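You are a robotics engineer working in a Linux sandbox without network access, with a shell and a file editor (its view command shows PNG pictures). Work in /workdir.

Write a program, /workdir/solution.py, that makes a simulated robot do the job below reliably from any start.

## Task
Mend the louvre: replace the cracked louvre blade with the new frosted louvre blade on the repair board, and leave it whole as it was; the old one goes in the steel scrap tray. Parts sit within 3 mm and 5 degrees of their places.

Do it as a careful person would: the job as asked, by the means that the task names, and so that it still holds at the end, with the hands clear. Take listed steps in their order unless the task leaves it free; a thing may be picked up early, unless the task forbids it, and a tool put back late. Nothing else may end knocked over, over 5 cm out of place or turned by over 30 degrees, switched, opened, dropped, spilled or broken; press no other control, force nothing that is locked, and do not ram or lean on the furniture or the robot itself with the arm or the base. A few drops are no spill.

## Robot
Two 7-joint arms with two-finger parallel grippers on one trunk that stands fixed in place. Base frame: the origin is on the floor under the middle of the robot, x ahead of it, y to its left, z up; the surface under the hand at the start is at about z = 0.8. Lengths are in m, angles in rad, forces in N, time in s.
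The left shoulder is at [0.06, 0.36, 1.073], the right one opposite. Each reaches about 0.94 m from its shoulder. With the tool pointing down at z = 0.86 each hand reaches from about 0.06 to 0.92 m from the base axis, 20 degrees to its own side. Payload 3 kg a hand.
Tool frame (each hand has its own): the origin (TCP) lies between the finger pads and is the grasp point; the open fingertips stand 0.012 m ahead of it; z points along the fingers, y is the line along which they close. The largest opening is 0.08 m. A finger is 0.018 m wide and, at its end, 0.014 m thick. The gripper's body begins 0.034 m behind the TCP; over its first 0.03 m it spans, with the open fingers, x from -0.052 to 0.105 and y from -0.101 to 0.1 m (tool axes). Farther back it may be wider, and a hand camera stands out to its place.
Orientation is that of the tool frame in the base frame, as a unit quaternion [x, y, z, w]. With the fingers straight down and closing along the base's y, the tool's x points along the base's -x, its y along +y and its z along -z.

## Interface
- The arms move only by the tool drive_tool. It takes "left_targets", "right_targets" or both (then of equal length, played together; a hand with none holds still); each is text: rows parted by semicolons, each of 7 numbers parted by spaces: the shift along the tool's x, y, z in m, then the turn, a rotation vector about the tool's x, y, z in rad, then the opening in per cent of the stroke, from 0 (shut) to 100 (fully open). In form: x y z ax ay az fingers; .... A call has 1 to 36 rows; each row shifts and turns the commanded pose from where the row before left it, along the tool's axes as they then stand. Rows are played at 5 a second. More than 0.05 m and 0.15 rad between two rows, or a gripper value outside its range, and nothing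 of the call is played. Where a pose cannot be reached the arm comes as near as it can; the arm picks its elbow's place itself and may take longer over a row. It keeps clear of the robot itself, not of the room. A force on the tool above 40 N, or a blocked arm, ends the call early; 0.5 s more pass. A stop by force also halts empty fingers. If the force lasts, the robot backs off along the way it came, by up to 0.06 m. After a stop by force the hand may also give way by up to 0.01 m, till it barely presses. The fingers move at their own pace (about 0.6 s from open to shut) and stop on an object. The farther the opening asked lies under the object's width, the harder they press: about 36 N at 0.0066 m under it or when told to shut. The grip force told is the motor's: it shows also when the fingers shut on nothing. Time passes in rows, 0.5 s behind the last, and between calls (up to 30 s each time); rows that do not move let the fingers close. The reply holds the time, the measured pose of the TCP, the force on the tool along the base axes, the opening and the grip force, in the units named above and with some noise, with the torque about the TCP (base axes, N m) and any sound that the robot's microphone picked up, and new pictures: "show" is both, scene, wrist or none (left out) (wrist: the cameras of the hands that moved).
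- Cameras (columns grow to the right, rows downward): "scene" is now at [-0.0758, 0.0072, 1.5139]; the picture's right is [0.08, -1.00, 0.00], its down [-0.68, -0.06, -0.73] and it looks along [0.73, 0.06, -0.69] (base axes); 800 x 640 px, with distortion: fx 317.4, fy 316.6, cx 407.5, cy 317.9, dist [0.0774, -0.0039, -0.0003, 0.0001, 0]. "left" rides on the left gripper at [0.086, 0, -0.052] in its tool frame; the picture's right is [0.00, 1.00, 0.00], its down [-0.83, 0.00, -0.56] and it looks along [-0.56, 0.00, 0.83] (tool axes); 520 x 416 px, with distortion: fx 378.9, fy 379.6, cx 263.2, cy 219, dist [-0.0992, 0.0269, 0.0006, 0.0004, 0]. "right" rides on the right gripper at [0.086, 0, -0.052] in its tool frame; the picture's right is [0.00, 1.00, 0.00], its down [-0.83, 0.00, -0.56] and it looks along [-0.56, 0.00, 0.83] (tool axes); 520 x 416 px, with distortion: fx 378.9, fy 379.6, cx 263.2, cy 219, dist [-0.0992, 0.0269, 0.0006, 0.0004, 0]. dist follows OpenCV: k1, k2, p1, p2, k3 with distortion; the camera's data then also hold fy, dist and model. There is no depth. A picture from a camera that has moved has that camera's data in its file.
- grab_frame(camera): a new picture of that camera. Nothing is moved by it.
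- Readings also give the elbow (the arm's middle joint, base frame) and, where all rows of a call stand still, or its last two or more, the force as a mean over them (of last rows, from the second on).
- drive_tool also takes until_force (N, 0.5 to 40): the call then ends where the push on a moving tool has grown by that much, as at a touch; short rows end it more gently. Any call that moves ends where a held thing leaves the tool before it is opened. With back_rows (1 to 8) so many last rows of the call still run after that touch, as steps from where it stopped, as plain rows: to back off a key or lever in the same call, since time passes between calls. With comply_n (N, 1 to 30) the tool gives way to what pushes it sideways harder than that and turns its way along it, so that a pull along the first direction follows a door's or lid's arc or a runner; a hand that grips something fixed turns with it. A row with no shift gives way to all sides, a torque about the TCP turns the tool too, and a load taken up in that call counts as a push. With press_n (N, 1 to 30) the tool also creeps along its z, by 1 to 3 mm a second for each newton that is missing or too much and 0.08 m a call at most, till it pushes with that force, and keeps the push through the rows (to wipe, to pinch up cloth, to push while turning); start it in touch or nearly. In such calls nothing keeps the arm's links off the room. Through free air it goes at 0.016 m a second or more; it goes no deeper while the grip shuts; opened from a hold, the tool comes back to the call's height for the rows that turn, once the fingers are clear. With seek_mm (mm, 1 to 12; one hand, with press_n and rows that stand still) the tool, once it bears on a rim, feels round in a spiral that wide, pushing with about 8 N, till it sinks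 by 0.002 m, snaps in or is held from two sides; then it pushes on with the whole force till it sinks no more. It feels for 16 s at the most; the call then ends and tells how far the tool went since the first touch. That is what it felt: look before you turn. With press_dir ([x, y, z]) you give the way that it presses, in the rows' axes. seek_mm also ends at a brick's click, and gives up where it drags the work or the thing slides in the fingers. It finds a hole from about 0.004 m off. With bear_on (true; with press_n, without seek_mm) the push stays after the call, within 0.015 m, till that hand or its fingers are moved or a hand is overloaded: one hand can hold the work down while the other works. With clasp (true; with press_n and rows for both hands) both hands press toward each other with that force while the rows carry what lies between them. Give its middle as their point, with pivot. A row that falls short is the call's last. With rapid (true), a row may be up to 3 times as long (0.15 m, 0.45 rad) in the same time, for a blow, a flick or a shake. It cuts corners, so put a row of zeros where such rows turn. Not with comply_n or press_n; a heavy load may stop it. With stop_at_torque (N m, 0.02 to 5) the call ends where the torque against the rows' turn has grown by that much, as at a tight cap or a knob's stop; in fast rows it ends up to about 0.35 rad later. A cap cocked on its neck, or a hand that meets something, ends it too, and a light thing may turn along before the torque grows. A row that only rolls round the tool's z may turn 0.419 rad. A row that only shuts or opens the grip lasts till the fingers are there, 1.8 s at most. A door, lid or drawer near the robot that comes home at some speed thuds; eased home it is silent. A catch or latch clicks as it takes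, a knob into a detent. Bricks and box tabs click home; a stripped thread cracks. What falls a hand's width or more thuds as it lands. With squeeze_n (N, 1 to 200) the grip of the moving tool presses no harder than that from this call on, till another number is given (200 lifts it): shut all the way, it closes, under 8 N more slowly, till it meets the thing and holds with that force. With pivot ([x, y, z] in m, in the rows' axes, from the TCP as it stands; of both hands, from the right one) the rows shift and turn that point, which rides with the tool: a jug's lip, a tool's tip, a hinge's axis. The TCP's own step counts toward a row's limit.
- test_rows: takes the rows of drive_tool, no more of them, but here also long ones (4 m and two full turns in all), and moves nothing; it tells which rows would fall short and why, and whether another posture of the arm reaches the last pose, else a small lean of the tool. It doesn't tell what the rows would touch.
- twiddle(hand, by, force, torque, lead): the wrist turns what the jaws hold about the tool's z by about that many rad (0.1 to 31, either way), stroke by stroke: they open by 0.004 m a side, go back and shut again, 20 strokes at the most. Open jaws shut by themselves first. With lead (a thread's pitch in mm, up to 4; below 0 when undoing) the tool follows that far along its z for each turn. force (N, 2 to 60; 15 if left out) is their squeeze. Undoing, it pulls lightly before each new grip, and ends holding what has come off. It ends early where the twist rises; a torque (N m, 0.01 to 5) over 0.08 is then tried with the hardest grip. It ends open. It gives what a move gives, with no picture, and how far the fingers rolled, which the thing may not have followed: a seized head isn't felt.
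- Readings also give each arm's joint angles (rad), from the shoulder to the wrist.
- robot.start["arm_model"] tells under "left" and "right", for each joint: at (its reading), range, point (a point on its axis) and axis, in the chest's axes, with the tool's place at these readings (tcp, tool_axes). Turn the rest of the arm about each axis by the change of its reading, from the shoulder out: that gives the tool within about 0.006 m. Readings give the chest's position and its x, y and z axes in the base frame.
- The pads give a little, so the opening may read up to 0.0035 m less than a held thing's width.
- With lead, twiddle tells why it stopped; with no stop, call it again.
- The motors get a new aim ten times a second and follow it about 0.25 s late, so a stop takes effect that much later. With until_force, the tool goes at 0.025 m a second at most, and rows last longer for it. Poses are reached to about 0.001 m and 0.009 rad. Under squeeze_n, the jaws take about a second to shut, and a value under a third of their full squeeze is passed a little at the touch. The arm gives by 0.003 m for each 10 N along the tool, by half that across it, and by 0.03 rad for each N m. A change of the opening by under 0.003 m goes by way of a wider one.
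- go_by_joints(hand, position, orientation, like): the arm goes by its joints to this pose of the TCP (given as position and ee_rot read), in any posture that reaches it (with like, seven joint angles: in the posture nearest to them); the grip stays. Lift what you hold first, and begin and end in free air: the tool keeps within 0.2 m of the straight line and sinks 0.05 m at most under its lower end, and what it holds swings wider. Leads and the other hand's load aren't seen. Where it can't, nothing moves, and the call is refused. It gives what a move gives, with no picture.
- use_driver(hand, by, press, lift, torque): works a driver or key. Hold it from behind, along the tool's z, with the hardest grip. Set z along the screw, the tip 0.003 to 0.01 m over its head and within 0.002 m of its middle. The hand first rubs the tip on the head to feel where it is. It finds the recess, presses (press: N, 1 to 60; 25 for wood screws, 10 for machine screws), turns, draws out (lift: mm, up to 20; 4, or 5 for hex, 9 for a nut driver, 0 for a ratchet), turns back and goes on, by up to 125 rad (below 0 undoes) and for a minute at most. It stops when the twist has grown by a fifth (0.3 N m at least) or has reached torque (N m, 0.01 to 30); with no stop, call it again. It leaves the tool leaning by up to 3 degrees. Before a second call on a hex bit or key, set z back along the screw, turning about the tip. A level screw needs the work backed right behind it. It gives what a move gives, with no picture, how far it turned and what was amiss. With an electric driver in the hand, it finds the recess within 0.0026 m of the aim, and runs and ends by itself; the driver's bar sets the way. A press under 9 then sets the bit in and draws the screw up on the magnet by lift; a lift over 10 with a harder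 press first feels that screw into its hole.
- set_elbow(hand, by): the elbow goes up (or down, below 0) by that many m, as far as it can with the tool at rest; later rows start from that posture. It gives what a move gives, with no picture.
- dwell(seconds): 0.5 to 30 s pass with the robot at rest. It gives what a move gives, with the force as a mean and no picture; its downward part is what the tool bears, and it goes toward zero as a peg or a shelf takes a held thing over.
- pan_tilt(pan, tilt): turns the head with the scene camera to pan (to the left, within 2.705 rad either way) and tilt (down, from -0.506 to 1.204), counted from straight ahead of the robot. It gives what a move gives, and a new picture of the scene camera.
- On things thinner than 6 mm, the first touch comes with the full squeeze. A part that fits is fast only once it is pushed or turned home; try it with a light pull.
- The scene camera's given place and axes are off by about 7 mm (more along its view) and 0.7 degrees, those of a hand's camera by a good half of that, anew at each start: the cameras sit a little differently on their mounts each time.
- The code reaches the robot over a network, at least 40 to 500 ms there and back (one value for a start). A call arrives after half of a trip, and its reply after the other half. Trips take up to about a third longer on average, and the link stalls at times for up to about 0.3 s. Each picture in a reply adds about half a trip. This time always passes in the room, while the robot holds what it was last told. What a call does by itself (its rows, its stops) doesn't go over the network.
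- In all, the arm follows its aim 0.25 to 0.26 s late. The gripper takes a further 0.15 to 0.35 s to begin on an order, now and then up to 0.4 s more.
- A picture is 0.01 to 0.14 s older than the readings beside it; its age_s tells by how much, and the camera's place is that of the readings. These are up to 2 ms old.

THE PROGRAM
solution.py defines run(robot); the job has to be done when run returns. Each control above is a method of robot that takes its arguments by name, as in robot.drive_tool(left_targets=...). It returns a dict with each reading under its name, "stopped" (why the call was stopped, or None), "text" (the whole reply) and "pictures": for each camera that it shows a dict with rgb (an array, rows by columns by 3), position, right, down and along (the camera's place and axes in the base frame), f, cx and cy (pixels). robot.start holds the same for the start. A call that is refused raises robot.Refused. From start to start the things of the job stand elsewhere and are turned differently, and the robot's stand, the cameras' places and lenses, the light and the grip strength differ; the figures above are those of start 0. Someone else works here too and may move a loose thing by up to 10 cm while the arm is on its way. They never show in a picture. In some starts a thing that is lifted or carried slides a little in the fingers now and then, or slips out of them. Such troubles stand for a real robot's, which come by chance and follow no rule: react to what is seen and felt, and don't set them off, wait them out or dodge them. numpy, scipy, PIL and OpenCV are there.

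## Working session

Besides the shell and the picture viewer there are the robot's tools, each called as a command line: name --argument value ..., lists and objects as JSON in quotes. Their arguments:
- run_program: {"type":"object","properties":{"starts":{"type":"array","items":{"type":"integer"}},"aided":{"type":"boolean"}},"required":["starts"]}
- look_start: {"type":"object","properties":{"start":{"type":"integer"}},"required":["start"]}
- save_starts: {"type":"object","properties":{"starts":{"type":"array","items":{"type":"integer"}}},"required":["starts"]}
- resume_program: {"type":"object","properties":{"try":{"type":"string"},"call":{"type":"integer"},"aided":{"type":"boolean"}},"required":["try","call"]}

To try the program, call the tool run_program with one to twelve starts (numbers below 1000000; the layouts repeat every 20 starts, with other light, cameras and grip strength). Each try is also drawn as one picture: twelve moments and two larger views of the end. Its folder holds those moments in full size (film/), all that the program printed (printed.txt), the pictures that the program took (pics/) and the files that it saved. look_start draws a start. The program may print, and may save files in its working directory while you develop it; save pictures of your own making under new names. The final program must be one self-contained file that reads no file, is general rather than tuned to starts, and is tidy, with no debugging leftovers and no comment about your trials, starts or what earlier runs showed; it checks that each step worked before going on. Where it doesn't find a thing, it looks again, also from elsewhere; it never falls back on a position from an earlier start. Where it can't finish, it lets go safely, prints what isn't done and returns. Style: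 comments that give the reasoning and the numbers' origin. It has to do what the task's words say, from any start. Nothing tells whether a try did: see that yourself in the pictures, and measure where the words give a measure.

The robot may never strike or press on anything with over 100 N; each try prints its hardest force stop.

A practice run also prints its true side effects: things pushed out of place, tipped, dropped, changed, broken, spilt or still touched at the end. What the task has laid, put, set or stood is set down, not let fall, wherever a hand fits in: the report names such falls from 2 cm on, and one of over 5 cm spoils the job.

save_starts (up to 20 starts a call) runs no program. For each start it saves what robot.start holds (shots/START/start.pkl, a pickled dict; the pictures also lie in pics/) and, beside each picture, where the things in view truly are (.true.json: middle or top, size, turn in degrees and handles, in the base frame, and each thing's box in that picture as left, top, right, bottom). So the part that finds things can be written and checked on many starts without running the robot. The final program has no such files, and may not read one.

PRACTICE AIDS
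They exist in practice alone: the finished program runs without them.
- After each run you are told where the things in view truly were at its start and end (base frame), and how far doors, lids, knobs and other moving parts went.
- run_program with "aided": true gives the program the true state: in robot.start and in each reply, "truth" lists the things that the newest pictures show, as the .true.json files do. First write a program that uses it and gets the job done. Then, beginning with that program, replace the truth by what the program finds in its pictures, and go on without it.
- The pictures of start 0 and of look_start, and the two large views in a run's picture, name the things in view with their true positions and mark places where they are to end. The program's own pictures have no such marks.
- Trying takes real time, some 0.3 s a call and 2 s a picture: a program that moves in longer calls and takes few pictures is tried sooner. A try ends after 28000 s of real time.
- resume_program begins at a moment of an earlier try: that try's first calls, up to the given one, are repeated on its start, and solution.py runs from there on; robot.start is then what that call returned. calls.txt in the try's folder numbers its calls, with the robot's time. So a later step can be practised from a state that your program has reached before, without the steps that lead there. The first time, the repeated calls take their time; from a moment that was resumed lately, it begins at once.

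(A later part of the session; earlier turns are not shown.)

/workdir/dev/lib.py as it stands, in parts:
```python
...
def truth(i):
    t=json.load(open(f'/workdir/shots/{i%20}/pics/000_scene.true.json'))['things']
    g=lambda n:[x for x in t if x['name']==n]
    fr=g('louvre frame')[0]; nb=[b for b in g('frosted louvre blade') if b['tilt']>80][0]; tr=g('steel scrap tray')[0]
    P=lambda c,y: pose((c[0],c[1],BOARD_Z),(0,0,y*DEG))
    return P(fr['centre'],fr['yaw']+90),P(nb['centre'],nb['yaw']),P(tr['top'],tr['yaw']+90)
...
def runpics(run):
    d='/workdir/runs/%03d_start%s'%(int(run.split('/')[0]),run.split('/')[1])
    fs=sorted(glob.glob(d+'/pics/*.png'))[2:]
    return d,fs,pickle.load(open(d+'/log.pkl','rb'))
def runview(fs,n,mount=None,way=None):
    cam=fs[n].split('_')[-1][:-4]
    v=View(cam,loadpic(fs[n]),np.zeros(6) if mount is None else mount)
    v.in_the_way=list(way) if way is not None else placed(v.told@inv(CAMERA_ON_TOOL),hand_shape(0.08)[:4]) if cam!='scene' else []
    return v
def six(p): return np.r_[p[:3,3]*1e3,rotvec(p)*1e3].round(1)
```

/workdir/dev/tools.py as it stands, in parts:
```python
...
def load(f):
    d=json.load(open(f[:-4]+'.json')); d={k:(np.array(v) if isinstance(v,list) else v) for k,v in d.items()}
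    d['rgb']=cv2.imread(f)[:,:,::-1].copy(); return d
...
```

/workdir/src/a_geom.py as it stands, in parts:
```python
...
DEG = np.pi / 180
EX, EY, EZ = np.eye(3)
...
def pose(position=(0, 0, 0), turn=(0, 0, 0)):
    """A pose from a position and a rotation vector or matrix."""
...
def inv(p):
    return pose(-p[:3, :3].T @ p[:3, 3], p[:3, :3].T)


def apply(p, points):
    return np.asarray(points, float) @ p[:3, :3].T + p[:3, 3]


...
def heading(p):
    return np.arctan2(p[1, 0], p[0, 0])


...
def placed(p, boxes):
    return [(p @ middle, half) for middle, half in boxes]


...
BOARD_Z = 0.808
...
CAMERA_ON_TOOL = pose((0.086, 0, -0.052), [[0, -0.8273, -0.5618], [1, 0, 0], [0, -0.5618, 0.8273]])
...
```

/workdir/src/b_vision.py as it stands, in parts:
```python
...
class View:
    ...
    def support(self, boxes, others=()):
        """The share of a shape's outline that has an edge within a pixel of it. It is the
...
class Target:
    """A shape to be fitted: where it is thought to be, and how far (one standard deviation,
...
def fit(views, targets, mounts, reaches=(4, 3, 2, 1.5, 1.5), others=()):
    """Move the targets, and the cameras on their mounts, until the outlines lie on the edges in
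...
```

```bash
cd /workdir/dev; cat > t20.py <<'E'
from lib import *
def told(p): return pose(p['position'],Rotation.from_matrix(np.column_stack([p['right'],p['down'],p['along']])).as_matrix())
def tool(r,s): return pose(r[s+'_position'],Rotation.from_quat(r[s+'_ee_rot']).as_matrix())
for run in sys.argv[1:]:
    d,fs,(log,fits)=runpics(run); r=log[0]; n=0; out=[]
    print(run, r['chest position'], r['chest axes'])
    for r1 in log:
        r={**r,**r1}
        for s,p in r1['pictures'].items():
            if s=='scene': continue
            n+=1; T=tool(r,s); C=told(p)@inv(CAMERA_ON_TOOL)
            out.append((s,n,T[:3,3]*1e3,(C[:3,3]-T[:3,3])*1e3,Rotation.from_matrix(C[:3,:3]@T[:3,:3].T).as_rotvec()*1e3,six(inv(T)@C)))
    for o in sorted(out,key=lambda o:o[:2]): print(o[0][0],o[1],o[2].round(),'base',o[3].round(1),o[4].round(1),'tool',o[5])
E
OMP_NUM_THREADS=1 python3 t20.py 13/30 13/33; python3 - <<'E'
import pickle
r=pickle.load(open('/workdir/shots/1/start.pkl','rb'))
print({k:v for k,v in r['pictures']['left'].items() if k!='rgb'})
print(r['text'][:1500])
E
```

```text
13/30 [-0.0, 0.0001, 1.073] [[1.0, -0.0002, 0.0], [0.0002, 1.0, 0.0], [0.0, 0.0, 1.0]]
l 2 [ 576.  250. 1193.] base [-0.4  0.9 -2. ] [ 3.3 -0.9  0. ] tool [ 0.5  0.9  2.  -3.3 -0.9 -0. ]
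l 5 [ 234.   61. 1130.] base [-0.7  0.9 -2.2] [ 2.1 -2.1  0.3] tool [ 0.9  1.1  2.  -2.5 -1.8  0. ]
l 6 [ 217.   46. 1015.] base [ 0.1  1.6 -2.1] [ 2.1  0.7 -1.1] tool [ 1.6 -1.8  1.1  1.   0.2  2.2]
l 7 [ 289.  -61. 1103.] base [-0.7  1.4 -1.9] [ 2.5 -0.3 -0.2] tool [ 0.9  1.3  1.9 -2.5  0.1  0.2]
l 13 [ 257.  -54. 1096.] base [-0.5  1.2 -2.2] [ 3.  -0.2 -0.6] tool [ 0.7  1.1  2.2 -3.   0.3  0.6]
l 15 [ 285.  -60. 1064.] base [-0.6  1.  -2.1] [ 3.3 -0.  -1. ] tool [ 0.8  0.9  2.1 -3.3  0.5  1. ]
l 17 [ 288.  -61. 1049.] base [-0.3  1.1 -2. ] [ 3.4 -1.4 -0.7] tool [ 0.4  1.1  2.  -3.6 -0.8  0.7]
l 19 [ 287.  -61. 1108.] base [-0.6  0.9 -1.9] [ 3.5 -1.5 -0.8] tool [ 0.7  0.8  1.9 -3.7 -0.9  0.8]
l 21 [ 287.  240. 1078.] base [-0.7  1.1 -2. ] [ 2.9  0.9 -2.2] tool [ 0.4  1.7  1.6 -3.2  1.4  1.5]
l 22 [286. 174. 926.] base [-0.5  1.  -2. ] [2.2 0.3 1. ] tool [ 0.4  1.   2.  -2.2  0.2 -1. ]
l 24 [ 242.   33. 1000.] base [ 0.   1.5 -2.2] [ 2.7  0.4 -0.4] tool [ 1.5 -1.9  1.   0.9  1.2  2.4]
l 26 [263.  31. 986.] base [-0.1  1.7 -2.1] [ 4.  -0.7 -1. ] tool [ 1.6 -2.   0.9 -0.1  1.5  3.9]
l 28 [266.  30. 986.] base [ 0.   1.5 -2.1] [ 2.9  0.6 -0.9] tool [ 1.5 -1.9  1.   1.1  0.9  2.8]
l 30 [264.  30. 986.] base [-0.1  1.4 -2.1] [ 0.7 -0.7 -0.9] tool [ 1.3 -1.9  0.9 -0.6 -0.3  1.2]
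l 32 [265.  30. 985.] base [-0.2  1.6 -2.1] [ 3.5 -0.2 -1.8] tool [ 1.6 -2.   0.9  0.4  0.5  3.9]
r 1 [ 523. -256. 1209.] base [-0.5  0.1  0.6] [ 1.7 -0.6 -1. ] tool [ 0.5  0.1 -0.6 -1.7 -0.6  1. ]
r 3 [ 221.  -50. 1133.] base [-0.2 -0.1  0.1] [ 1.5 -0.5  0.3] tool [ 0.2 -0.1 -0.1 -1.5 -0.2 -0.2]
r 4 [ 206.  -17. 1016.] base [ 0.1 -0.5  0.7] [ 1.3  0.9 -0.6] tool [ 0.5 -0.7 -0.2 -1.1 -0.2  1.3]
r 8 [275.   8. 976.] base [-0.1 -0.7  0.6] [ 3.1  0.6 -0.4] tool [ 0.7 -0.5 -0.2 -1.1 -0.9  2.9]
r 9 [ 299. -265. 1109.] base [-0.3  0.1  0.4] [ 2.5 -0.6 -0.3] tool [ 0.3  0.1 -0.4 -2.5 -0.7  0.2]
r 10 [ 296. -272. 1129.] base [-0.4 -0.3  0.4] [ 1.8 -0.1 -0.4] tool [ 0.4 -0.2 -0.4 -1.8 -0.2  0.4]
r 11 [ 294. -259. 1106.] base [-0.1 -0.1  0.4] [2.6 0.7 0.3] tool [ 0.1 -0.1 -0.4 -2.6  0.6 -0.3]
r 12 [ 272. -243. 1133.] base [ 0.2 -0.7  1. ] [ 3.3  1.5 -1.2] tool [ 0.3 -0.3 -1.2 -1.3 -3.1  1.7]
r 14 [ 272. -243. 1134.] base [ 0.  -0.8  0.6] [ 3.4 -1.2 -0.3] tool [ 0.6 -0.1 -0.8  0.9 -3.5  0.1]
r 16 [ 272. -243. 1134.] base [ 0.  -0.9  0.6] [ 3.4 -1.2 -0.3] tool [ 0.7 -0.1 -0.8  0.9 -3.5  0.1]
r 18 [ 272. -243. 1134.] base [ 0.  -0.9  0.6] [ 3.4 -1.1 -0.3] tool [ 0.7 -0.1 -0.8  0.8 -3.5  0. ]
r 20 [ 285.  -59. 1104.] base [-0.7 -0.1  0.4] [3.5 0.3 0.1] tool [ 0.6 -0.2 -0.4 -3.4  0.9 -0.1]
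r 23 [ 178. -193. 1179.] base [-0.  -0.2  0.3] [ 2.4 -2.2 -0.3] tool [ 0.1 -0.2 -0.3 -1.7 -2.8  0.3]
r 25 [ 178. -193. 1179.] base [-0.  -0.2  0.3] [ 2.5 -2.2 -0.3] tool [ 0.1 -0.1 -0.3 -1.8 -2.8  0.3]
r 27 [ 178. -193. 1179.] base [-0.2 -0.2  0.3] [ 2.5 -2.2 -0.2] tool [ 0.2 -0.1 -0.3 -1.8 -2.8  0.2]
r 29 [ 178. -193. 1179.] base [-0.2 -0.1  0.3] [ 2.5 -2.2 -0.2] tool [ 0.2 -0.  -0.3 -1.8 -2.8  0.2]
r 31 [ 178. -193. 1179.] base [-0.2 -0.2  0.3] [ 2.5 -2.2 -0.2] tool [ 0.2 -0.1 -0.3 -1.8 -2.8  0.2]
13/33 [0.0001, -0.0002, 1.0731] [[1.0, 0.0, 0.0], [0.0, 1.0, 0.0], [0.0, 0.0, 1.0]]
l 2 [ 549.   29. 1226.] base [-0.3 -1.  -2.1] [-0.1 -0.4 -0. ] tool [ 0.3 -1.   2.1  0.1 -0.4  0. ]
l 5 [ 285.  -33. 1131.] base [-0.2 -0.4 -1.7] [ 0.2 -1.4  0. ] tool [ 0.2 -0.2  1.7 -0.5 -1.3  0.2]
l 6 [ 263.  -57. 1014.] base [-0.1 -0.7 -1.8] [ 0.4  0.6 -1. ] tool [-0.7 -1.4  1.1  0.7 -0.6  0.8]
l 7 [ 325. -167. 1104.] base [-0.4 -0.8 -2. ] [-0.9 -1.6  0.1] tool [ 0.2 -0.9  2.   0.4 -1.8 -0.1]
l 13 [ 299. -161. 1096.] base [-0.3 -1.1 -1.9] [-1.1 -0.7 -0.5] tool [-0.  -1.1  1.9  0.9 -0.9  0.5]
l 15 [ 326. -170. 1065.] base [-0.3 -0.9 -1.8] [-0.8 -0.8 -0.1] tool [ 0.1 -1.   1.8  0.6 -1.   0.1]
l 17 [ 326. -168. 1046.] base [-0.1 -0.9 -1.8] [-0.3 -1.9 -0. ] tool [-0.1 -0.9  1.8 -0.2 -1.9  0. ]
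l 19 [ 325. -168. 1106.] base [-0.2 -0.9 -2.2] [-0.8 -0.3 -0.8] tool [-0.  -0.9  2.2  0.7 -0.5  0.8]
l 21 [ 321.  163. 1078.] base [-0.2 -1.  -1.6] [ 0.3 -0.4 -0.8] tool [-0.  -0.5  1.8 -0.5 -0.1  0.8]
l 22 [342.  84. 925.] base [ 0.1 -1.5 -1.8] [-1.1 -0.3 -1.4] tool [-0.1 -1.5  1.8  1.1 -0.3  1.4]
l 24 [ 284.  -91. 1001.] base [ 0.  -0.5 -2.2] [-0.3  0.9 -2.4] tool [-0.5 -1.7  1.4  0.8 -2.3  1. ]
l 26 [304. -96. 988.] base [ 0.3 -0.8 -2.7] [-0.3  0.9 -2.6] tool [-0.7 -1.9  2.   0.8 -2.4  1. ]
l 28 [308. -97. 980.] base [ 0.1 -0.7 -1.6] [-0.5 -2.   0. ] tool [-0.7 -1.4  0.9 -2.   0.1  0.1]
l 29 [ 353.   18. 1135.] base [ 0.1 -0.4 -2.1] [-1.1 -0.4  1.3] tool [ 0.3  0.2  2.1 -0.9 -1.  -1.1]
l 31 [ 353.   18. 1136.] base [ 0.2 -0.5 -2.3] [-1.1 -0.6 -1. ] tool [ 0.2  0.2  2.3 -0.4 -1.   1.2]
l 33 [ 353.   18. 1136.] base [ 0.3 -0.4 -2.2] [-1.2 -0.6 -1.1] tool [ 0.3  0.3  2.2 -0.4 -1.1  1.2]
l 35 [ 353.   18. 1136.] base [ 0.1 -0.4 -2.1] [-1.2 -0.6 -1. ] tool [ 0.2  0.1  2.1 -0.4 -1.1  1.2]
r 1 [ 460. -416. 1214.] base [-0.6 -0.1  0.7] [-0.1 -0.7 -0.8] tool [ 0.6 -0.1 -0.7  0.1 -0.7  0.8]
r 3 [ 261. -141. 1130.] base [-0.6  0.2  0.6] [ 0.5  1.6 -0.9] tool [ 0.6  0.1 -0.6 -0.1  1.5  1.1]
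r 4 [ 259. -118. 1015.] base [-0.1 -0.   0.8] [0.4 1.2 0.4] tool [ 0.  -0.6 -0.6 -1.3 -0.3 -0.1]
r 8 [ 319. -100.  976.] base [-0.1 -0.3  0.5] [0.7 1.3 0.2] tool [ 0.3 -0.5 -0.3 -1.5 -0.3  0.3]
r 9 [ 307. -348. 1110.] base [-0.3  0.   0.5] [-1.3 -1.3 -1.5] tool [ 0.3  0.1 -0.5  1.3 -1.5  1.4]
r 10 [ 308. -363. 1129.] base [-0.4  0.4  0.5] [ 0.5 -1.4 -1.5] tool [ 0.4  0.5 -0.4 -0.5 -1.5  1.3]
r 11 [ 309. -350. 1107.] base [-0.5  0.   0.8] [0.8 0.4 0.4] tool [ 0.5  0.1 -0.7 -0.9  0.4 -0.3]
r 12 [ 292. -350. 1133.] base [ 0.2 -0.3  0.4] [ 0.2 -1.  -1.5] tool [ 0.2 -0.3 -0.5  1.4 -0.3  1.2]
r 14 [ 292. -350. 1133.] base [ 0.1 -0.2  0.4] [ 0.2 -0.7 -1.7] tool [ 0.1 -0.2 -0.5  1.1 -0.4  1.4]
r 16 [ 292. -350. 1133.] base [ 0.1 -0.1  0.5] [ 0.1 -0.8 -1.7] tool [-0.  -0.2 -0.5  1.3 -0.3  1.4]
r 18 [ 292. -350. 1133.] base [ 0.1 -0.2  0.4] [ 0.2 -0.7 -1.7] tool [ 0.1 -0.2 -0.5  1.1 -0.3  1.4]
r 20 [ 325. -168. 1103.] base [-0.3  0.7  0.5] [-0.  -1.3  0.6] tool [ 0.5  0.6 -0.5 -0.3 -1.2 -0.6]
r 23 [ 205. -289. 1180.] base [-0.3  0.   0.4] [ 0.6 -0.8 -1.3] tool [ 0.3  0.1 -0.4 -0.5 -0.9  1.3]
r 25 [ 205. -289. 1180.] base [-0.4  0.   0.4] [ 0.6 -0.8 -1.3] tool [ 0.4  0.1 -0.4 -0.5 -0.9  1.3]
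r 27 [ 205. -289. 1180.] base [-0.4 -0.1  0.3] [ 0.6 -0.9 -1.2] tool [ 0.4  0.  -0.3 -0.4 -1.   1.2]
r 30 [ 300. -163. 1098.] base [-0.1  0.3  0.8] [-1.8 -0.2 -0.2] tool [ 0.2  0.3 -0.8  1.7 -0.7  0.2]
r 32 [ 326. -169. 1065.] base [-0.3  0.5  0.8] [ 1.5 -0.5  0.7] tool [ 0.4  0.4 -0.8 -1.6 -0.1 -0.7]
r 34 [ 326. -168. 1046.] base [-0.5  0.3  0.7] [ 1.1 -1.3  0.4] tool [ 0.6  0.2 -0.7 -1.4 -1.  -0.4]
r 36 [ 326. -168. 1106.] base [-0.4  0.5  0.4] [0.8 0.4 0.2] tool [ 0.5  0.3 -0.4 -0.7  0.6 -0.2]
{'position': array([0.4463, 0.0981, 1.3071]), 'right': array([ 5.e-04,  1.e+00, -3.e-04]), 'down': array([ 8.267e-01, -3.000e-04,  5.627e-01]), 'along': array([ 5.627e-01, -5.000e-04, -8.267e-01]), 'f': 378.9, 'cx': 263.2, 'cy': 219.0, 'fy': 379.6, 'dist': array([-0.0992,  0.0269,  0.0006,  0.0004,  0.    ]), 'model': 'radial', 'age_s': 0.039}
clock: 0.0
left_position: [0.5337, 0.0978, 1.257]
left_ee_rot: [0.0, 1.0, 0.0, 0.0]
left_contact_force: [0.3, 0.6, 0.7]
left_ft_torque: [-0.02, 0.05, -0.02]
left_finger_gap: 0.08
left_gripper_force: 0.0
left_joint angles: [0.394, -0.049, 0.106, 1.648, 0.005, 1.541, 0.501]
left_elbow: [0.1183, 0.3272, 1.3929]
right_position: [0.5, -0.3165, 1.2326]
right_ee_rot: [0.0, 1.0, 0.0, 0.0]
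right_contact_force: [-0.3, 0.2, -0.3]
right_ft_torque: [0.01, 0.0, 0.0]
right_finger_gap: 0.08
right_gripper_force: 0.1
right_joint angles: [0.002, -0.368, 0.08, 2.042, 0.028, 1.468, 0.073]
right_elbow: [0.023, -0.3508, 1.3959]
chest position: [-0.0001, 0.0, 1.0729]
chest axes: [[1.0, 0.0, 0.0], [0.0, 1.0, 0.0], [0.0, 0.0, 1.0]]
head pan, tilt: [-0.15, 0.815]
```

```bash
cd /workdir/dev; cat > t21.py <<'E'
from lib import *
def told(p): return pose(p['position'],Rotation.from_matrix(np.column_stack([p['right'],p['down'],p['along']])).as_matrix())
def tool(r,s): return pose(r[s+'_position'],Rotation.from_quat(r[s+'_ee_rot']).as_matrix())
for run in sys.argv[1:]:
    d,fs,(log,fits)=runpics(run); print('==',run); r={}
    for n,r1 in enumerate(log):
        r={**r,**r1}
        if not r.get('truth'): continue
        for s,p in r1['pictures'].items():
            if s=='scene' or not 0.003<r[s+'_finger_gap']<0.018: continue
            T=tool(r,s); C=told(p)@inv(CAMERA_ON_TOOL); want='keeper' if r[s+'_finger_gap']>0.012 else 'blade'
            c=[(apply(inv(T),t['centre'])*1e3,apply(inv(C),t['centre'])*1e3,t) for t in r['truth'] if want in t['name'] and 'centre' in t]
            if not c: continue
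            a,b,t=min(c,key=lambda x:np.linalg.norm(x[0]))
            print(n,s,want,'read',a.round(1),'cam',b.round(1),t.get('tilt'),r[s+'_finger_gap'])
E
OMP_NUM_THREADS=1 python3 t21.py 13/30 13/33 13/38 13/37; OMP_NUM_THREADS=1 python3 t17.py 13/30 13/33 13/38 2>&1 | tail -20; cat t17.py
```

```text
== 13/30
34 right blade read [ 1.7  0.3 25. ] cam [ 1.4  0.1 25.4] 95 0.0049
36 right blade read [ 1.5 -0.  25. ] cam [ 1.1  0.1 25.4] 95 0.0049
48 left keeper read [-20.3  -0.2  89.9] cam [-21.1  -1.5  87.7] 0 0.0159
51 left keeper read [-20.5   0.2  90.5] cam [-21.3  -1.   88.3] 0 0.0159
56 left keeper read [-21.    0.2  90.6] cam [-21.4  -1.2  88.6] 0 0.0159
91 right keeper read [-18.   -0.5  91. ] cam [-17.9  -0.5  91.4] 0 0.0155
92 left blade read [-20.7   0.4  23.7] cam [-22.2   2.3  22.6] 145 0.005
94 right keeper read [-18.   -0.4  91. ] cam [-17.9  -0.4  91.4] 0 0.0155
95 left blade read [-21.    0.3  23.9] cam [-22.6   2.3  22.9] 145 0.005
101 right keeper read [-17.9  -0.4  91. ] cam [-17.9  -0.4  91.4] 0 0.0155
102 left blade read [-20.9   0.4  24.1] cam [-22.4   2.3  23.1] 145 0.005
108 right keeper read [-18.   -0.3  91.1] cam [-17.9  -0.4  91.4] 0 0.0155
109 left blade read [-21.4   0.1  23.8] cam [-22.7   2.1  22.9] 145 0.005
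115 right keeper read [-17.9  -0.4  91. ] cam [-17.9  -0.4  91.4] 0 0.0155
116 left blade read [-21.1   0.8  24.6] cam [-22.7   2.9  23.7] 145 0.005
== 13/33
34 right blade read [-0.2  0.2 26.6] cam [-0.5  0.2 27.2] 95 0.0045
36 right blade read [-0.4  0.4 26.3] cam [-0.8 -0.1 26.7] 95 0.0045
48 left keeper read [-20.    0.2  90.6] cam [-19.9   1.4  88.7] 0 0.0157
51 left keeper read [-20.    0.6  90.2] cam [-20.    1.6  88.4] 0 0.0157
56 left keeper read [-21.2   0.4  90.1] cam [-20.9   1.2  88.3] 0 0.0157
91 right keeper read [-19.7  -0.   90.8] cam [-19.9  -0.1  91.2] 1 0.0157
92 left blade read [-0.5 -0.4 23.8] cam [ 0.   1.3 22.4] 145 0.0051
94 right keeper read [-19.7  -0.   90.8] cam [-20.   -0.1  91.2] 1 0.0157
95 left blade read [-1.2 -0.4 24.7] cam [-0.5  1.5 22.7] 145 0.0051
103 right keeper read [-19.7  -0.1  90.9] cam [-20.   -0.1  91.2] 1 0.0157
110 right keeper read [-20.3  -0.2  90.3] cam [-20.5  -0.3  91.2] 0 0.0157
113 right keeper read [-19.6   0.7  90.5] cam [-20.    0.1  91.3] 0 0.0157
118 right keeper read [-19.4  -0.1  90.3] cam [-19.9  -0.4  91. ] 0 0.0157
== 13/38
34 right blade read [ 0.6 -0.2 23.3] cam [-0.2 -0.3 23.8] 95 0.0049
36 right blade read [ 1.2  0.3 23. ] cam [ 0.7  0.2 23.8] 95 0.0049
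48 left keeper read [-20.    0.6  91.5] cam [-19.2   0.4  89.5] 0 0.0158
51 left keeper read [-19.6  -0.1  91.3] cam [-19.4  -0.1  89.4] 0 0.0158
56 left keeper read [-20.   -0.4  91.3] cam [-19.5  -0.5  89.2] 0 0.0158
91 right keeper read [-21.4  -0.7 107.9] cam [-22.4  -0.1 108.3] 0 0.016
92 left blade read [ 0.  -0.1 23.7] cam [-0.6  0.9 22.2] 145 0.0049
94 right keeper read [-21.7   0.1 107.9] cam [-22.4   0.8 108.3] 0 0.016
95 left blade read [-0.2 -0.3 23.7] cam [-0.6  0.7 22.4] 145 0.0049
103 right keeper read [-21.7   0.2 107.8] cam [-22.5   0.8 108.3] 0 0.016
110 right keeper read [-21.5  -0.  107.5] cam [-22.1   0.7 108.2] 0 0.016
113 right keeper read [-22.2  -0.  107.2] cam [-22.6   0.5 107.7] 0 0.016
118 right keeper read [-21.8  -0.  107.1] cam [-22.1   0.4 107.6] 0 0.016
== 13/37
34 right blade read [ 1.6 -0.5 24.4] cam [ 1.3 -0.3 25. ] 95 0.0048
36 right blade read [ 1.5 -0.1 24.5] cam [ 1.1  0.5 24.8] 95 0.0048
48 left keeper read [-18.2  -0.5  89.8] cam [-18.5  -1.4  88.1] 0 0.0158
51 left keeper read [-18.4  -0.4  89.7] cam [-18.8  -1.2  88. ] 0 0.0158
56 left keeper read [-17.9  -0.1  89.2] cam [-18.6  -1.1  87.4] 0 0.0158
13/30 [np.float64(1.3), np.float64(1.2), np.float64(2.85), np.float64(2.85)]
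13/33 [np.float64(1.05), np.float64(1.0), np.float64(1.25), np.float64(1.2)]
13/38 [np.float64(0.75), np.float64(0.7), np.float64(0.3), np.float64(0.25)]
from t9 import *
for run in sys.argv[1:]:
    d,fs,fits,log,m,L,sup=calib(run)
    print(run,[round(1e3*off_centre(runview(fs,n,m[fs[n].split('_')[-1][:-4]][0]),0.08),2) for n in (1,2,3,4)])
```

```bash
cd /workdir/dev; cat t9.py; cat > t22.py <<'E'
from lib import *
def told(p): return pose(p['position'],Rotation.from_matrix(np.column_stack([p['right'],p['down'],p['along']])).as_matrix())
def tool(r,s): return pose(r[s+'_position'],Rotation.from_quat(r[s+'_ee_rot']).as_matrix())
for run in sys.argv[1:]:
    d,fs,(log,fits)=runpics(run); print('==',run); r={}; n=0; tools={}; tr={}
    for r1 in log:
        r={**r,**r1}
        if r1 is log[0]: continue
        for s,p in r1['pictures'].items():
            n+=1; tools[n]=tool(r,s); tr[n]=[t for t in r1.get('truth',[]) if t['name']=='louvre frame']
    obs={}
    for F in fits:
        for (n,cam,mount,way) in F[0]:
            if cam=='scene' or len(F[1][0][0])<18: continue
            obs[n]=(cam,mount,way,F[1][0][0],F[1][0][3],list(F[2])+[b for t in F[1][1:] for b in placed(t[3],t[0])])
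    data=[]
    for n,(cam,mount,way,boxes,P,oth) in sorted(obs.items()):
        v=runview(fs,n,mount,way); T=Target(boxes,P,(.02,.02,.02,.05,.05,.05))
        fit([v],[T],{cam:(mount,np.eye(6)*1e-12)},others=oth)
        s=v.support(T.shape,oth)
        if s>0.65: data.append((n,cam,v.told,tools[n]@CAMERA_ON_TOOL,inv(v.pose)@T.pose,P))
        if tr[n]: last=tr[n][0]
    print(last)
    corners=np.array([(0, y, z) for y in (-0.1, 0.1) for z in (0, 0.24)] + [(-0.06, 0, 0.1)])
    for k,name in((2,'told'),(3,'read')):
        def res(x):
            L=pose((x[0],x[1],BOARD_Z+x[15]),x[2]*EZ); m={'left':x[3:9],'right':x[9:15]}
            return np.array([(apply(D[k]@pose(m[D[1]][:3],m[D[1]][3:])@D[4],corners)-apply(L,corners)).ravel() for D in data])
        P=data[0][5]; x=least_squares(lambda x:res(x).ravel()*1e3,np.r_[P[:2,3],heading(P),np.zeros(13)],loss='soft_l1',f_scale=.5).x
        R=res(x).reshape(len(data),-1,3)*1e3
        print(name,'louvre',x[:2]*1e3,x[2]/DEG,x[15]*1e3,'L',x[3:9]*1e3,'R',x[9:15]*1e3,'rms',R.std().round(2))
        print('  ',' '.join('%d%s%s'%(D[0],D[1][0],str(r.mean(0).round(1)).replace(' ',',').replace(',,',',')) for D,r in zip(data,R)))
E
OMP_NUM_THREADS=1 python3 t22.py 13/30 13/33 13/38
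```

```text
# replay calibration and per-view louvre fits
from lib import *
def state(t):
    cs=[b[0][:3,3] for b in t[0]]; has=lambda c:any(np.linalg.norm(c-x)<2e-3 for x in cs)
    return tuple(k for k in range(3) if has(SEATS[k][:3,3])),has(placed(KEEPER_SEAT,KEEPER)[0][0][:3,3])
def calib(run):
    d,fs,(log,fits)=runpics(run); vs,ts,_=[f for f in fits if len(f[0])==4][0]
    views=[runview(fs,v[0],v[2],v[3]) for v in vs]; T=Target(louvre_shape(),levelled(ts[0][3],BOARD_Z),STANDING)
    m={v[1]:(v[2],np.diag(HAND_MOUNT**2)) for v in vs}
    m=fit(views,[T],m,(3,2.5,1.5,1.5,1.5))
    return d,fs,fits,log,m,T.pose,[v.support(T.shape) for v in views]
if __name__=='__main__':
  for run in sys.argv[1:]:
    d,fs,fits,log,m,L,sup=calib(run); print(run,xyy(L)-xyy(truth(int(run.split('/')[1]))[0]),round(L[2,3]*1e3,2),np.round(sup,2)); use={}
    for vs,ts,oth in fits:
        for t in ts:
            if len(t[0])>=20:
                for v in vs: use[v[0]]=(v,t,list(oth)+[b for u in ts if u is not t for b in placed(u[3],u[0])])
    out=[]
    for n,(v,t,oth) in sorted(use.items()):
        V=runview(fs,n,m[v[1]][0],v[3]); T=Target(louvre_shape(*state(t)),L,STANDING); fit([V],[T],m,others=oth); e=six(inv(L)@T.pose)
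        out.append('%d%s %.1f %.1f %.0f s%.2f'%(n,v[1][0],e[0],e[1],e[5],V.support(T.shape,oth)))
    print('    ',' | '.join(out))
== 13/30
{'name': 'louvre frame', 'centre': [0.339, -0.006, 0.933], 'size': [0.224, 0.12, 0.249], 'yaw': -99.0, 'tilt': 0, 'foot_top_z': [0.809, 1.058]}
told louvre [338.57  -5.15] -9.246483973481473 -0.5099310035005785 L [ 2.23  0.54  4.93 -4.47 -6.61 -2.53] R [ 2.09  0.46 10.33  3.85  1.72 -5.19] rms 0.41
   1r[0.3,0.4,0.,] 2r[,1.3,-1.2,0.2] 3l[-0.1,0.2,-0.2] 4l[-0.1,0.1,-0.4] 5l[-0.2,0.5,0.3] 6r[,1.6,-0.6,0.1] 10r[-0.2,0.,,0.8] 11l[,0.,,0.3,-0.,] 12r[-0.3,-0.1,0.5] 13l[0.,0.4,0.1] 14r[-0.3,-0.1,0.5] 15l[-0.,,0.5,0.3] 16r[-0.3,-0.1,0.4] 17l[-0.1,0.2,0.3] 18r[,0.4,-0.,,0.2] 21r[,0.1,-0.1,-0.2] 22l[-0.1,-0.1,-0.6] 23r[,0.,-0.1,-0.1] 24l[-0.2,-0.,-0.4] 25r[,0.1,-0.1,-0.1] 26l[,0.1,-0.2,-0.2] 27r[,0.1,-0.1,-0.2] 28l[-0.1,-0.2,-0.2] 29r[,0.1,-0.1,-0.2] 30l[-0.2,-0.,-0.3]
read louvre [338.38  -6.2 ] -9.213971773409607 1.54931064311096 L [ 1.98  0.31  4.45 -3.76 -5.41 -0.32] R [ 0.91  0.4   7.87 -0.6   3.09 -4.84] rms 0.26
   1r[0.1,0.2,0.4] 2r[-0.1,0.,-0.3] 3l[-0.3,0.1,-0.1] 4l[,0.,,0.1,-0.,] 5l[,0.1,-0.,,0.3] 6r[-0.,,0.4,-0.6] 10r[,0.3,0.1,-0.1] 11l[,0.1,-0.2,0.3] 12r[,0.,,0.1,-0.1] 13l[0.3,0.2,0.3] 14r[,0.1,0.1,-0.1] 15l[-0.3,0.1,0.3] 16r[,0.1,0.2,-0.2] 17l[-0.2,-0.,,0.1] 18r[,0.7,-0.3,0.1] 21r[-0.3,-0.1,0.,] 22l[,0.1,-0.1,-0.2] 23r[-0.4,-0.1,0.1] 24l[,0.,-0.3,-0.3] 25r[-0.2,-0.1,0.1] 26l[,0.3,-0.2,0.,] 27r[-0.2,-0.2,0.1] 28l[,0.1,0.1,-0.2] 29r[-0.2,-0.1,0.1] 30l[,0.1,-0.1,-0.1]
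== 13/33
{'name': 'louvre frame', 'centre': [0.382, -0.118, 0.933], 'size': [0.224, 0.12, 0.249], 'yaw': -105.0, 'tilt': 0, 'foot_top_z': [0.809, 1.058]}
told louvre [ 381.6 -117.3] -14.71167468918549 0.8781788271653573 L [  1.59   0.72   2.14 -10.62   2.33   0.83] R [ 0.55 -6.32  2.11  2.84  1.2   4.72] rms 0.35
   1r[-0.3,0.3,0.1] 2r[-0.1,-0.3,0.4] 3l[-0.7,-0.1,0.1] 4l[-0.9,-0.3,0.1] 5l[-0.3,0.,-0.1] 6r[,0.3,-0.1,-0.,] 10r[0.2,0.5,0.1] 11l[-0.1,-0.3,-0.,] 12r[,0.3,0.5,-0.2] 13l[-0.,-0.4,-0.1] 14r[,0.4,0.8,-0.5] 15l[-0.2,-0.2,-0.1] 16r[,0.3,0.4,-0.1] 17l[-0.1,-0.2,-0.2] 18r[0.,0.6,0.,] 21r[-0.3,-0.2,0.2] 22l[-0.4,-0.2,-0.,] 23r[-0.3,-0.3,0.2] 24l[-0.2,-0.4,-0.1] 25r[,0.,-0.2,-0.1] 26l[-0.6,-0.2,0.3] 27l[,0.8,-0.1,-0.3] 28r[0.2,0.1,0.1] 29l[,0.7,0.,-0.1] 30r[0.1,0.4,0.3] 31l[,0.7,0.,-0.1] 32r[-0.1,0.3,0.1] 33l[,0.6,0.,-0.,] 34r[0.,0.3,0.1]
read louvre [ 381.39 -117.41] -14.635929664017475 1.4704278831010138 L [  0.37   0.36   3.49 -10.48   4.04  -0.24] R [ 0.37 -6.23  0.91  1.97  1.1   4.81] rms 0.29
   1r[0.3,0.1,0.2] 2r[-0.5,-0.5,-0.1] 3l[-0.2,-0.6,-0.1] 4l[,0.,-0.,-0.1] 5l[,0.1,0.2,-0.1] 6r[-0.3,-0.,-0.4] 10r[-0.3,0.3,0.1] 11l[0.3,0.3,0.,] 12r[-0.,,0.2,-0.2] 13l[,0.5,-0.2,-0.1] 14r[,0.,,0.4,-0.6] 15l[-0.1,-0.1,-0.2] 16r[-0.1,0.1,-0.1] 17l[0.4,0.1,0.2] 18r[-0.1,-0.1,0.,] 21r[-0.5,-0.4,0.3] 22l[0.4,0.1,0.1] 23r[-0.3,-0.4,0.2] 24l[0.2,0.2,0.5] 25r[-0.1,-0.2,0.1] 26l[,0.1,0.,-0.3] 27l[-0.2,-0.,-0.1] 28r[,0.1,0.2,-0.1] 29l[-0.1,0.3,0.3] 30r[,0.1,-0.3,-0.,] 31l[-0.2,0.2,0.1] 32r[,0.1,-0.2,-0.2] 33l[-0.1,0.2,0.2] 34r[,0.3,-0.3,0.2]
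== 13/38
{'name': 'louvre frame', 'centre': [0.363, -0.017, 0.933], 'size': [0.224, 0.12, 0.249], 'yaw': -106.0, 'tilt': 0, 'foot_top_z': [0.809, 1.058]}
told louvre [362.98 -16.83] -16.167076227116237 -0.014553556879836966 L [-0.61 -5.45 -3.17  0.62 -1.74  7.29] R [ 1.67 -2.07  1.39 -3.88  1.24  8.5 ] rms 0.34
   1r[-0.3,-0.1,0.2] 2r[,0.1,-0.5,0.,] 3l[-0.2,-0.3,-0.3] 4l[-0.1,0.4,-0.1] 5l[0.2,0.2,0.3] 6r[0.6,0.1,0.1] 10r[-0.5,0.6,-0.4] 11l[,0.2,-0.3,0.1] 12r[-0.6,0.4,-0.2] 13l[0.2,0.,0.,] 14r[-0.6,0.3,-0.,] 15l[0.3,0.1,0.1] 16r[-0.6,0.5,-0.3] 17l[,0.,-0.2,-0.1] 18r[-0.1,0.2,0.5] 21r[-0.1,-0.7,-0.,] 22l[-0.,,0.2,-0.1] 23r[-0.,-0.6,-0.1] 24l[-0.1,0.,-0.3] 25r[-0.1,-0.5,-0.,] 26l[-0.1,-0.,-0.3] 27l[,0.3,-0.1,-0.,] 28r[-0.3,-0.3,0.3] 29l[,0.3,0.1,-0.,] 30r[0.1,0.3,0.4] 31l[,0.3,0.,-0.1] 32r[0.,0.1,0.3] 33l[,0.3,0.1,-0.,] 34r[,0.,-0.2,0.2]
read louvre [362.63 -16.57] -16.015710474377574 1.313663860168975 L [-0.71 -6.21 -2.77 -0.91 -1.04  5.32] R [ 0.62 -1.46 -0.09 -2.54  3.33  5.54] rms 0.24
   1r[0.1,0.3,0.1] 2r[-0.2,-0.1,-0.2] 3l[-0.1,0.,-0.1] 4l[-0.1,-0.2,0.2] 5l[-0.3,0.3,0.5] 6r[,0.2,0.1,-0.2] 10r[,0.2,0.2,-0.3] 11l[-0.3,-0.1,0.3] 12r[,0.3,-0.,,0.,] 13l[0.1,0.1,0.2] 14r[,0.3,-0.2,0.1] 15l[-0.1,0.,,0.4] 16r[,0.3,0.,-0.1] 17l[0.,0.2,0.2] 18r[,0.,-0.,0.] 21r[-0.1,0.1,0.,] 22l[,0.,-0.3,-0.1] 23r[-0.1,0.2,0.,] 24l[,0.2,-0.3,-0.5] 25r[-0.1,0.2,-0.,] 26l[-0.2,-0.1,0.1] 27l[-0.2,0.1,-0.3] 28r[,0.,-0.2,-0.1] 29l[-0.1,-0.1,-0.3] 30r[0.1,0.2,0.2] 31l[-0.,-0.1,-0.3] 32r[-0.1,-0.1,0.1] 33l[-0.1,-0.1,-0.3] 34r[,0.1,-0.,,0.1]
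```

```bash
cd /workdir/dev; python3 - <<'E'
import json,numpy as np
for i in (0,1,2,3):
    t=json.load(open(f'/workdir/shots/{i}/pics/000_scene.true.json'))['things']
    for x in t: print(i,{k:v for k,v in x.items() if k not in('box',)})
    break
import collections
z=collections.defaultdict(list)
for i in range(20):
    t=json.load(open(f'/workdir/shots/{i}/pics/000_scene.true.json'))['things']
    for x in t:
        if 'foot_top_z' in x: z[x['name']].append((x.get('centre',x.get('top'))[2],*x['foot_top_z']))
for k,v in z.items(): print(k,collections.Counter(v))
E
python3 - <<'E'
import pickle
log,f=pickle.load(open('/workdir/runs/013_start33/log.pkl','rb'))
for n in (0,3,30): print(log[n].get('truth'))
E
```

```text
0 {'name': 'louvre frame', 'centre': [0.575, 0.14, 0.933], 'size': [0.224, 0.12, 0.249], 'yaw': -97.0, 'tilt': 0, 'foot_top_z': [0.809, 1.058]}
0 {'name': 'frosted louvre blade', 'centre': [0.575, 0.14, 0.874], 'size': [0.18, 0.08, 0.005], 'yaw': -97.0, 'tilt': 35, 'foot_top_z': [0.849, 0.899]}
0 {'name': 'frosted louvre blade', 'centre': [0.541, 0.33, 0.857], 'size': [0.18, 0.08, 0.005], 'yaw': -1.0, 'tilt': 90, 'foot_top_z': [0.817, 0.897]}
0 {'name': 'frosted louvre blade', 'centre': [0.575, 0.14, 0.986], 'size': [0.18, 0.08, 0.005], 'yaw': -97.0, 'tilt': 35, 'foot_top_z': [0.961, 1.011]}
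0 {'name': 'red keeper bar', 'centre': [0.546, 0.081, 0.956], 'size': [0.016, 0.05, 0.241], 'yaw': -97.0, 'tilt': 0, 'foot_top_z': [0.835, 1.076]}
0 {'name': 'cracked louvre blade', 'centre': [0.575, 0.14, 0.93], 'size': [0.18, 0.08, 0.005], 'yaw': -97.0, 'tilt': 35, 'foot_top_z': [0.905, 0.955]}
0 {'name': 'steel scrap tray', 'top': [0.533, -0.09, 0.813], 'size': [0.109, 0.219], 'yaw': -91.0}
0 {'name': 'top square of the stack', 'centre': [0.775, 0.365, 0.973], 'size': [0.109, 0.109, 0.005], 'yaw': -89.0, 'tilt': 1, 'foot_top_z': [0.97, 0.976]}
0 {'name': 'stacked glass square', 'centre': [0.777, 0.365, 0.968], 'size': [0.109, 0.109, 0.005], 'yaw': -90.0, 'tilt': 1, 'foot_top_z': [0.965, 0.971]}
0 {'name': 'stacked glass square', 'centre': [0.774, 0.367, 0.963], 'size': [0.109, 0.109, 0.005], 'yaw': -90.0, 'tilt': 1, 'foot_top_z': [0.96, 0.966]}
0 {'name': 'stacked glass square', 'centre': [0.774, 0.366, 0.958], 'size': [0.109, 0.109, 0.005], 'yaw': -90.0, 'tilt': 1, 'foot_top_z': [0.955, 0.961]}
0 {'name': 'stacked glass square', 'centre': [0.774, 0.364, 0.953], 'size': [0.109, 0.109, 0.005], 'yaw': -89.0, 'tilt': 1, 'foot_top_z': [0.95, 0.956]}
0 {'name': 'stacked glass square', 'centre': [0.774, 0.365, 0.948], 'size': [0.109, 0.109, 0.005], 'yaw': -89.0, 'tilt': 1, 'foot_top_z': [0.945, 0.951]}
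0 {'name': 'stacked glass square', 'centre': [0.774, 0.365, 0.943], 'size': [0.109, 0.109, 0.005], 'yaw': -89.0, 'tilt': 1, 'foot_top_z': [0.94, 0.946]}
0 {'name': 'stacked glass square', 'centre': [0.772, 0.365, 0.938], 'size': [0.109, 0.109, 0.005], 'yaw': -89.0, 'tilt': 1, 'foot_top_z': [0.935, 0.941]}
0 {'name': 'stacked glass square', 'centre': [0.773, 0.365, 0.933], 'size': [0.109, 0.109, 0.005], 'yaw': -89.0, 'tilt': 1, 'foot_top_z': [0.93, 0.937]}
louvre frame Counter({(0.933, 0.809, 1.058): 20})
frosted louvre blade Counter({(0.874, 0.849, 0.899): 20, (0.857, 0.817, 0.897): 20, (0.986, 0.961, 1.011): 20})
red keeper bar Counter({(0.956, 0.835, 1.076): 20})
cracked louvre blade Counter({(0.93, 0.905, 0.955): 20})
top square of the stack Counter({(0.973, 0.97, 0.976): 20})
stacked glass square Counter({(0.968, 0.965, 0.971): 20, (0.963, 0.96, 0.966): 20, (0.958, 0.955, 0.961): 20, (0.953, 0.95, 0.956): 20, (0.948, 0.945, 0.951): 20, (0.943, 0.94, 0.946): 20, (0.938, 0.935, 0.941): 20, (0.933, 0.93, 0.937): 19})
steel scrap tray Counter({(0.826, 0.809, 0.844): 1})
[{'name': 'louvre frame', 'centre': [0.381, -0.118, 0.933], 'size': [0.224, 0.12, 0.249], 'yaw': -105.0, 'tilt': 0, 'foot_top_z': [0.809, 1.058]}, {'name': 'frosted louvre blade', 'centre': [0.382, -0.118, 0.874], 'size': [0.18, 0.08, 0.005], 'yaw': -105.0, 'tilt': 35, 'foot_top_z': [0.849, 0.899]}, {'name': 'frosted louvre blade', 'centre': [0.386, 0.084, 0.857], 'size': [0.18, 0.08, 0.005], 'yaw': 1.0, 'tilt': 90, 'foot_top_z': [0.817, 0.897]}, {'name': 'frosted louvre blade', 'centre': [0.382, -0.118, 0.986], 'size': [0.18, 0.08, 0.005], 'yaw': -105.0, 'tilt': 35, 'foot_top_z': [0.961, 1.011]}, {'name': 'red keeper bar', 'centre': [0.345, -0.172, 0.956], 'size': [0.016, 0.05, 0.241], 'yaw': -105.0, 'tilt':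 0, 'foot_top_z': [0.835, 1.076]}, {'name': 'cracked louvre blade', 'centre': [0.382, -0.118, 0.93], 'size': [0.18, 0.08, 0.005], 'yaw': -105.0, 'tilt': 35, 'foot_top_z': [0.905, 0.955]}, {'name': 'steel scrap tray', 'top': [0.393, -0.336, 0.813], 'size': [0.109, 0.219], 'yaw': -89.0}, {'name': 'top square of the stack', 'centre': [0.625, 0.166, 0.973], 'size': [0.109, 0.109, 0.005], 'yaw': -89.0, 'tilt': 1, 'foot_top_z': [0.97, 0.976]}, {'name': 'stacked glass square', 'centre': [0.627, 0.165, 0.968], 'size': [0.109, 0.109, 0.005], 'yaw': -90.0, 'tilt': 1, 'foot_top_z': [0.965, 0.971]}, {'name': 'stacked glass square', 'centre': [0.624, 0.167, 0.963], 'size': [0.109, 0.109, 0.005], 'yaw': -90.0, 'tilt': 1, 'foot_top_z': [0.96, 0.966]}, {'name': 'stacked glass square', 'centre': [0.624, 0.166, 0.958], 'size': [0.109, 0.109, 0.005], 'yaw': -90.0, 'tilt': 1, 'foot_top_z': [0.955, 0.961]}, {'name': 'stacked glass square', 'centre': [0.624, 0.164, 0.953], 'size': [0.109, 0.109, 0.005], 'yaw': -89.0, 'tilt': 1, 'foot_top_z': [0.95, 0.956]}, {'name': 'stacked glass square', 'centre': [0.624, 0.165, 0.948], 'size': [0.109, 0.109, 0.005], 'yaw': -89.0, 'tilt': 1, 'foot_top_z': [0.945, 0.951]}, {'name': 'stacked glass square', 'centre': [0.624, 0.166, 0.943], 'size': [0.109, 0.109, 0.005], 'yaw': -89.0, 'tilt': 1, 'foot_top_z': [0.94, 0.946]}, {'name': 'stacked glass square', 'centre': [0.622, 0.165, 0.938], 'size': [0.109, 0.109, 0.005], 'yaw': -89.0, 'tilt': 1, 'foot_top_z': [0.935, 0.941]}, {'name': 'stacked glass square', 'centre': [0.623, 0.166, 0.933], 'size': [0.109, 0.109, 0.005], 'yaw': -89.0, 'tilt': 1, 'foot_top_z': [0.93, 0.937]}]
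[{'name': 'louvre frame', 'centre': [0.381, -0.118, 0.933], 'size': [0.224, 0.12, 0.249], 'yaw': -105.0, 'tilt': 0, 'foot_top_z': [0.809, 1.058]}, {'name': 'frosted louvre blade', 'centre': [0.382, -0.118, 0.874], 'size': [0.18, 0.08, 0.005], 'yaw': -105.0, 'tilt': 35, 'foot_top_z': [0.849, 0.899]}, {'name': 'frosted louvre blade', 'centre': [0.386, 0.084, 0.857], 'size': [0.18, 0.08, 0.005], 'yaw': 1.0, 'tilt': 90, 'foot_top_z': [0.817, 0.897]}, {'name': 'frosted louvre blade', 'centre': [0.382, -0.118, 0.986], 'size': [0.18, 0.08, 0.005], 'yaw': -105.0, 'tilt': 35, 'foot_top_z': [0.961, 1.011]}, {'name': 'red keeper bar', 'centre': [0.345, -0.172, 0.956], 'size': [0.016, 0.05, 0.241], 'yaw': -105.0, 'tilt': 0, 'foot_top_z': [0.835, 1.076]}, {'name': 'cracked louvre blade', 'centre': [0.382, -0.118, 0.93], 'size': [0.18, 0.08, 0.005], 'yaw': -105.0, 'tilt': 35, 'foot_top_z': [0.905, 0.955]}, {'name': 'steel scrap tray', 'top': [0.393, -0.336, 0.813], 'size': [0.109, 0.219], 'yaw': -89.0}, {'name': 'top square of the stack', 'centre': [0.625, 0.166, 0.973], 'size': [0.109, 0.109, 0.005], 'yaw': -89.0, 'tilt': 1, 'foot_top_z': [0.97, 0.976]}, {'name': 'stacked glass square', 'centre': [0.627, 0.165, 0.968], 'size': [0.109, 0.109, 0.005], 'yaw': -90.0, 'tilt': 1, 'foot_top_z': [0.965, 0.971]}, {'name': 'stacked glass square', 'centre': [0.624, 0.167, 0.963], 'size': [0.109, 0.109, 0.005], 'yaw': -90.0, 'tilt': 1, 'foot_top_z': [0.96, 0.966]}, {'name': 'stacked glass square', 'centre': [0.624, 0.166, 0.958], 'size': [0.109, 0.109, 0.005], 'yaw': -90.0, 'tilt': 1, 'foot_top_z': [0.955, 0.961]}, {'name': 'stacked glass square', 'centre': [0.624, 0.164, 0.953], 'size': [0.109, 0.109, 0.005], 'yaw': -89.0, 'tilt': 1, 'foot_top_z': [0.95, 0.956]}, {'name': 'stacked glass square',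 'centre': [0.624, 0.165, 0.948], 'size': [0.109, 0.109, 0.005], 'yaw': -89.0, 'tilt': 1, 'foot_top_z': [0.945, 0.951]}, {'name': 'stacked glass square', 'centre': [0.624, 0.166, 0.943], 'size': [0.109, 0.109, 0.005], 'yaw': -89.0, 'tilt': 1, 'foot_top_z': [0.94, 0.946]}, {'name': 'repair board', 'centre': [0.39, -0.131, 0.819], 'size': [0.54, 0.25, 0.039], 'yaw': -89.0, 'tilt': 0, 'foot_top_z': [0.8, 0.839]}, {'name': 'stacked glass square', 'centre': [0.622, 0.165, 0.938], 'size': [0.109, 0.109, 0.005], 'yaw': -89.0, 'tilt': 1, 'foot_top_z': [0.935, 0.941]}]
[{'name': 'louvre frame', 'centre': [0.382, -0.118, 0.933], 'size': [0.224, 0.12, 0.249], 'yaw': -105.0, 'tilt': 0, 'foot_top_z': [0.809, 1.058]}, {'name': 'frosted louvre blade', 'centre': [0.382, -0.118, 0.874], 'size': [0.18, 0.08, 0.005], 'yaw': -105.0, 'tilt': 35, 'foot_top_z': [0.849, 0.899]}, {'name': 'frosted louvre blade', 'centre': [0.386, 0.084, 0.857], 'size': [0.18, 0.08, 0.005], 'yaw': 1.0, 'tilt': 90, 'foot_top_z': [0.817, 0.897]}, {'name': 'frosted louvre blade', 'centre': [0.382, -0.118, 0.986], 'size': [0.18, 0.08, 0.005], 'yaw': -105.0, 'tilt': 35, 'foot_top_z': [0.961, 1.011]}, {'name': 'red keeper bar', 'centre': [0.326, 0.104, 1.088], 'size': [0.016, 0.05, 0.241], 'yaw': -130.0, 'tilt': 0, 'foot_top_z': [0.967, 1.209]}, {'name': 'cracked louvre blade', 'centre': [0.361, -0.112, 0.947], 'size': [0.18, 0.08, 0.005], 'yaw': -104.0, 'tilt': 35, 'foot_top_z': [0.922, 0.973]}, {'name': 'steel scrap tray', 'top': [0.393, -0.336, 0.813], 'size': [0.109, 0.219], 'yaw': -89.0}, {'name': 'repair board', 'centre': [0.39, -0.131, 0.819], 'size': [0.54, 0.25, 0.039], 'yaw': -89.0, 'tilt': 0, 'foot_top_z': [0.8, 0.839]}, {'name': 'steel scrap tray', 'centre': [0.393, -0.336, 0.826], 'size': [0.115, 0.225, 0.035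], 'yaw': -89.0, 'tilt': 0, 'foot_top_z': [0.809, 0.844]}, {'name': 'leaflet', 'centre': [0.688, -0.193, 0.933], 'size': [0.42, 0.193, 0.265], 'yaw': -96.0, 'tilt': 0, 'foot_top_z': [0.8, 1.065]}, {'name': 'top square of the stack', 'centre': [0.625, 0.166, 0.973], 'size': [0.109, 0.109, 0.005], 'yaw': -89.0, 'tilt': 1, 'foot_top_z': [0.97, 0.976]}, {'name': 'stacked glass square', 'centre': [0.627, 0.165, 0.968], 'size': [0.109, 0.109, 0.005], 'yaw': -90.0, 'tilt': 1, 'foot_top_z': [0.965, 0.971]}, {'name': 'stacked glass square', 'centre': [0.624, 0.167, 0.963], 'size': [0.109, 0.109, 0.005], 'yaw': -90.0, 'tilt': 1, 'foot_top_z': [0.96, 0.966]}, {'name': 'stacked glass square', 'centre': [0.624, 0.166, 0.958], 'size': [0.109, 0.109, 0.005], 'yaw': -90.0, 'tilt': 1, 'foot_top_z': [0.955, 0.961]}, {'name': 'stacked glass square', 'centre': [0.624, 0.164, 0.953], 'size': [0.109, 0.109, 0.005], 'yaw': -89.0, 'tilt': 1, 'foot_top_z': [0.95, 0.956]}, {'name': 'stacked glass square', 'centre': [0.622, 0.165, 0.938], 'size': [0.109, 0.109, 0.005], 'yaw': -89.0, 'tilt': 1, 'foot_top_z': [0.935, 0.941]}]
```

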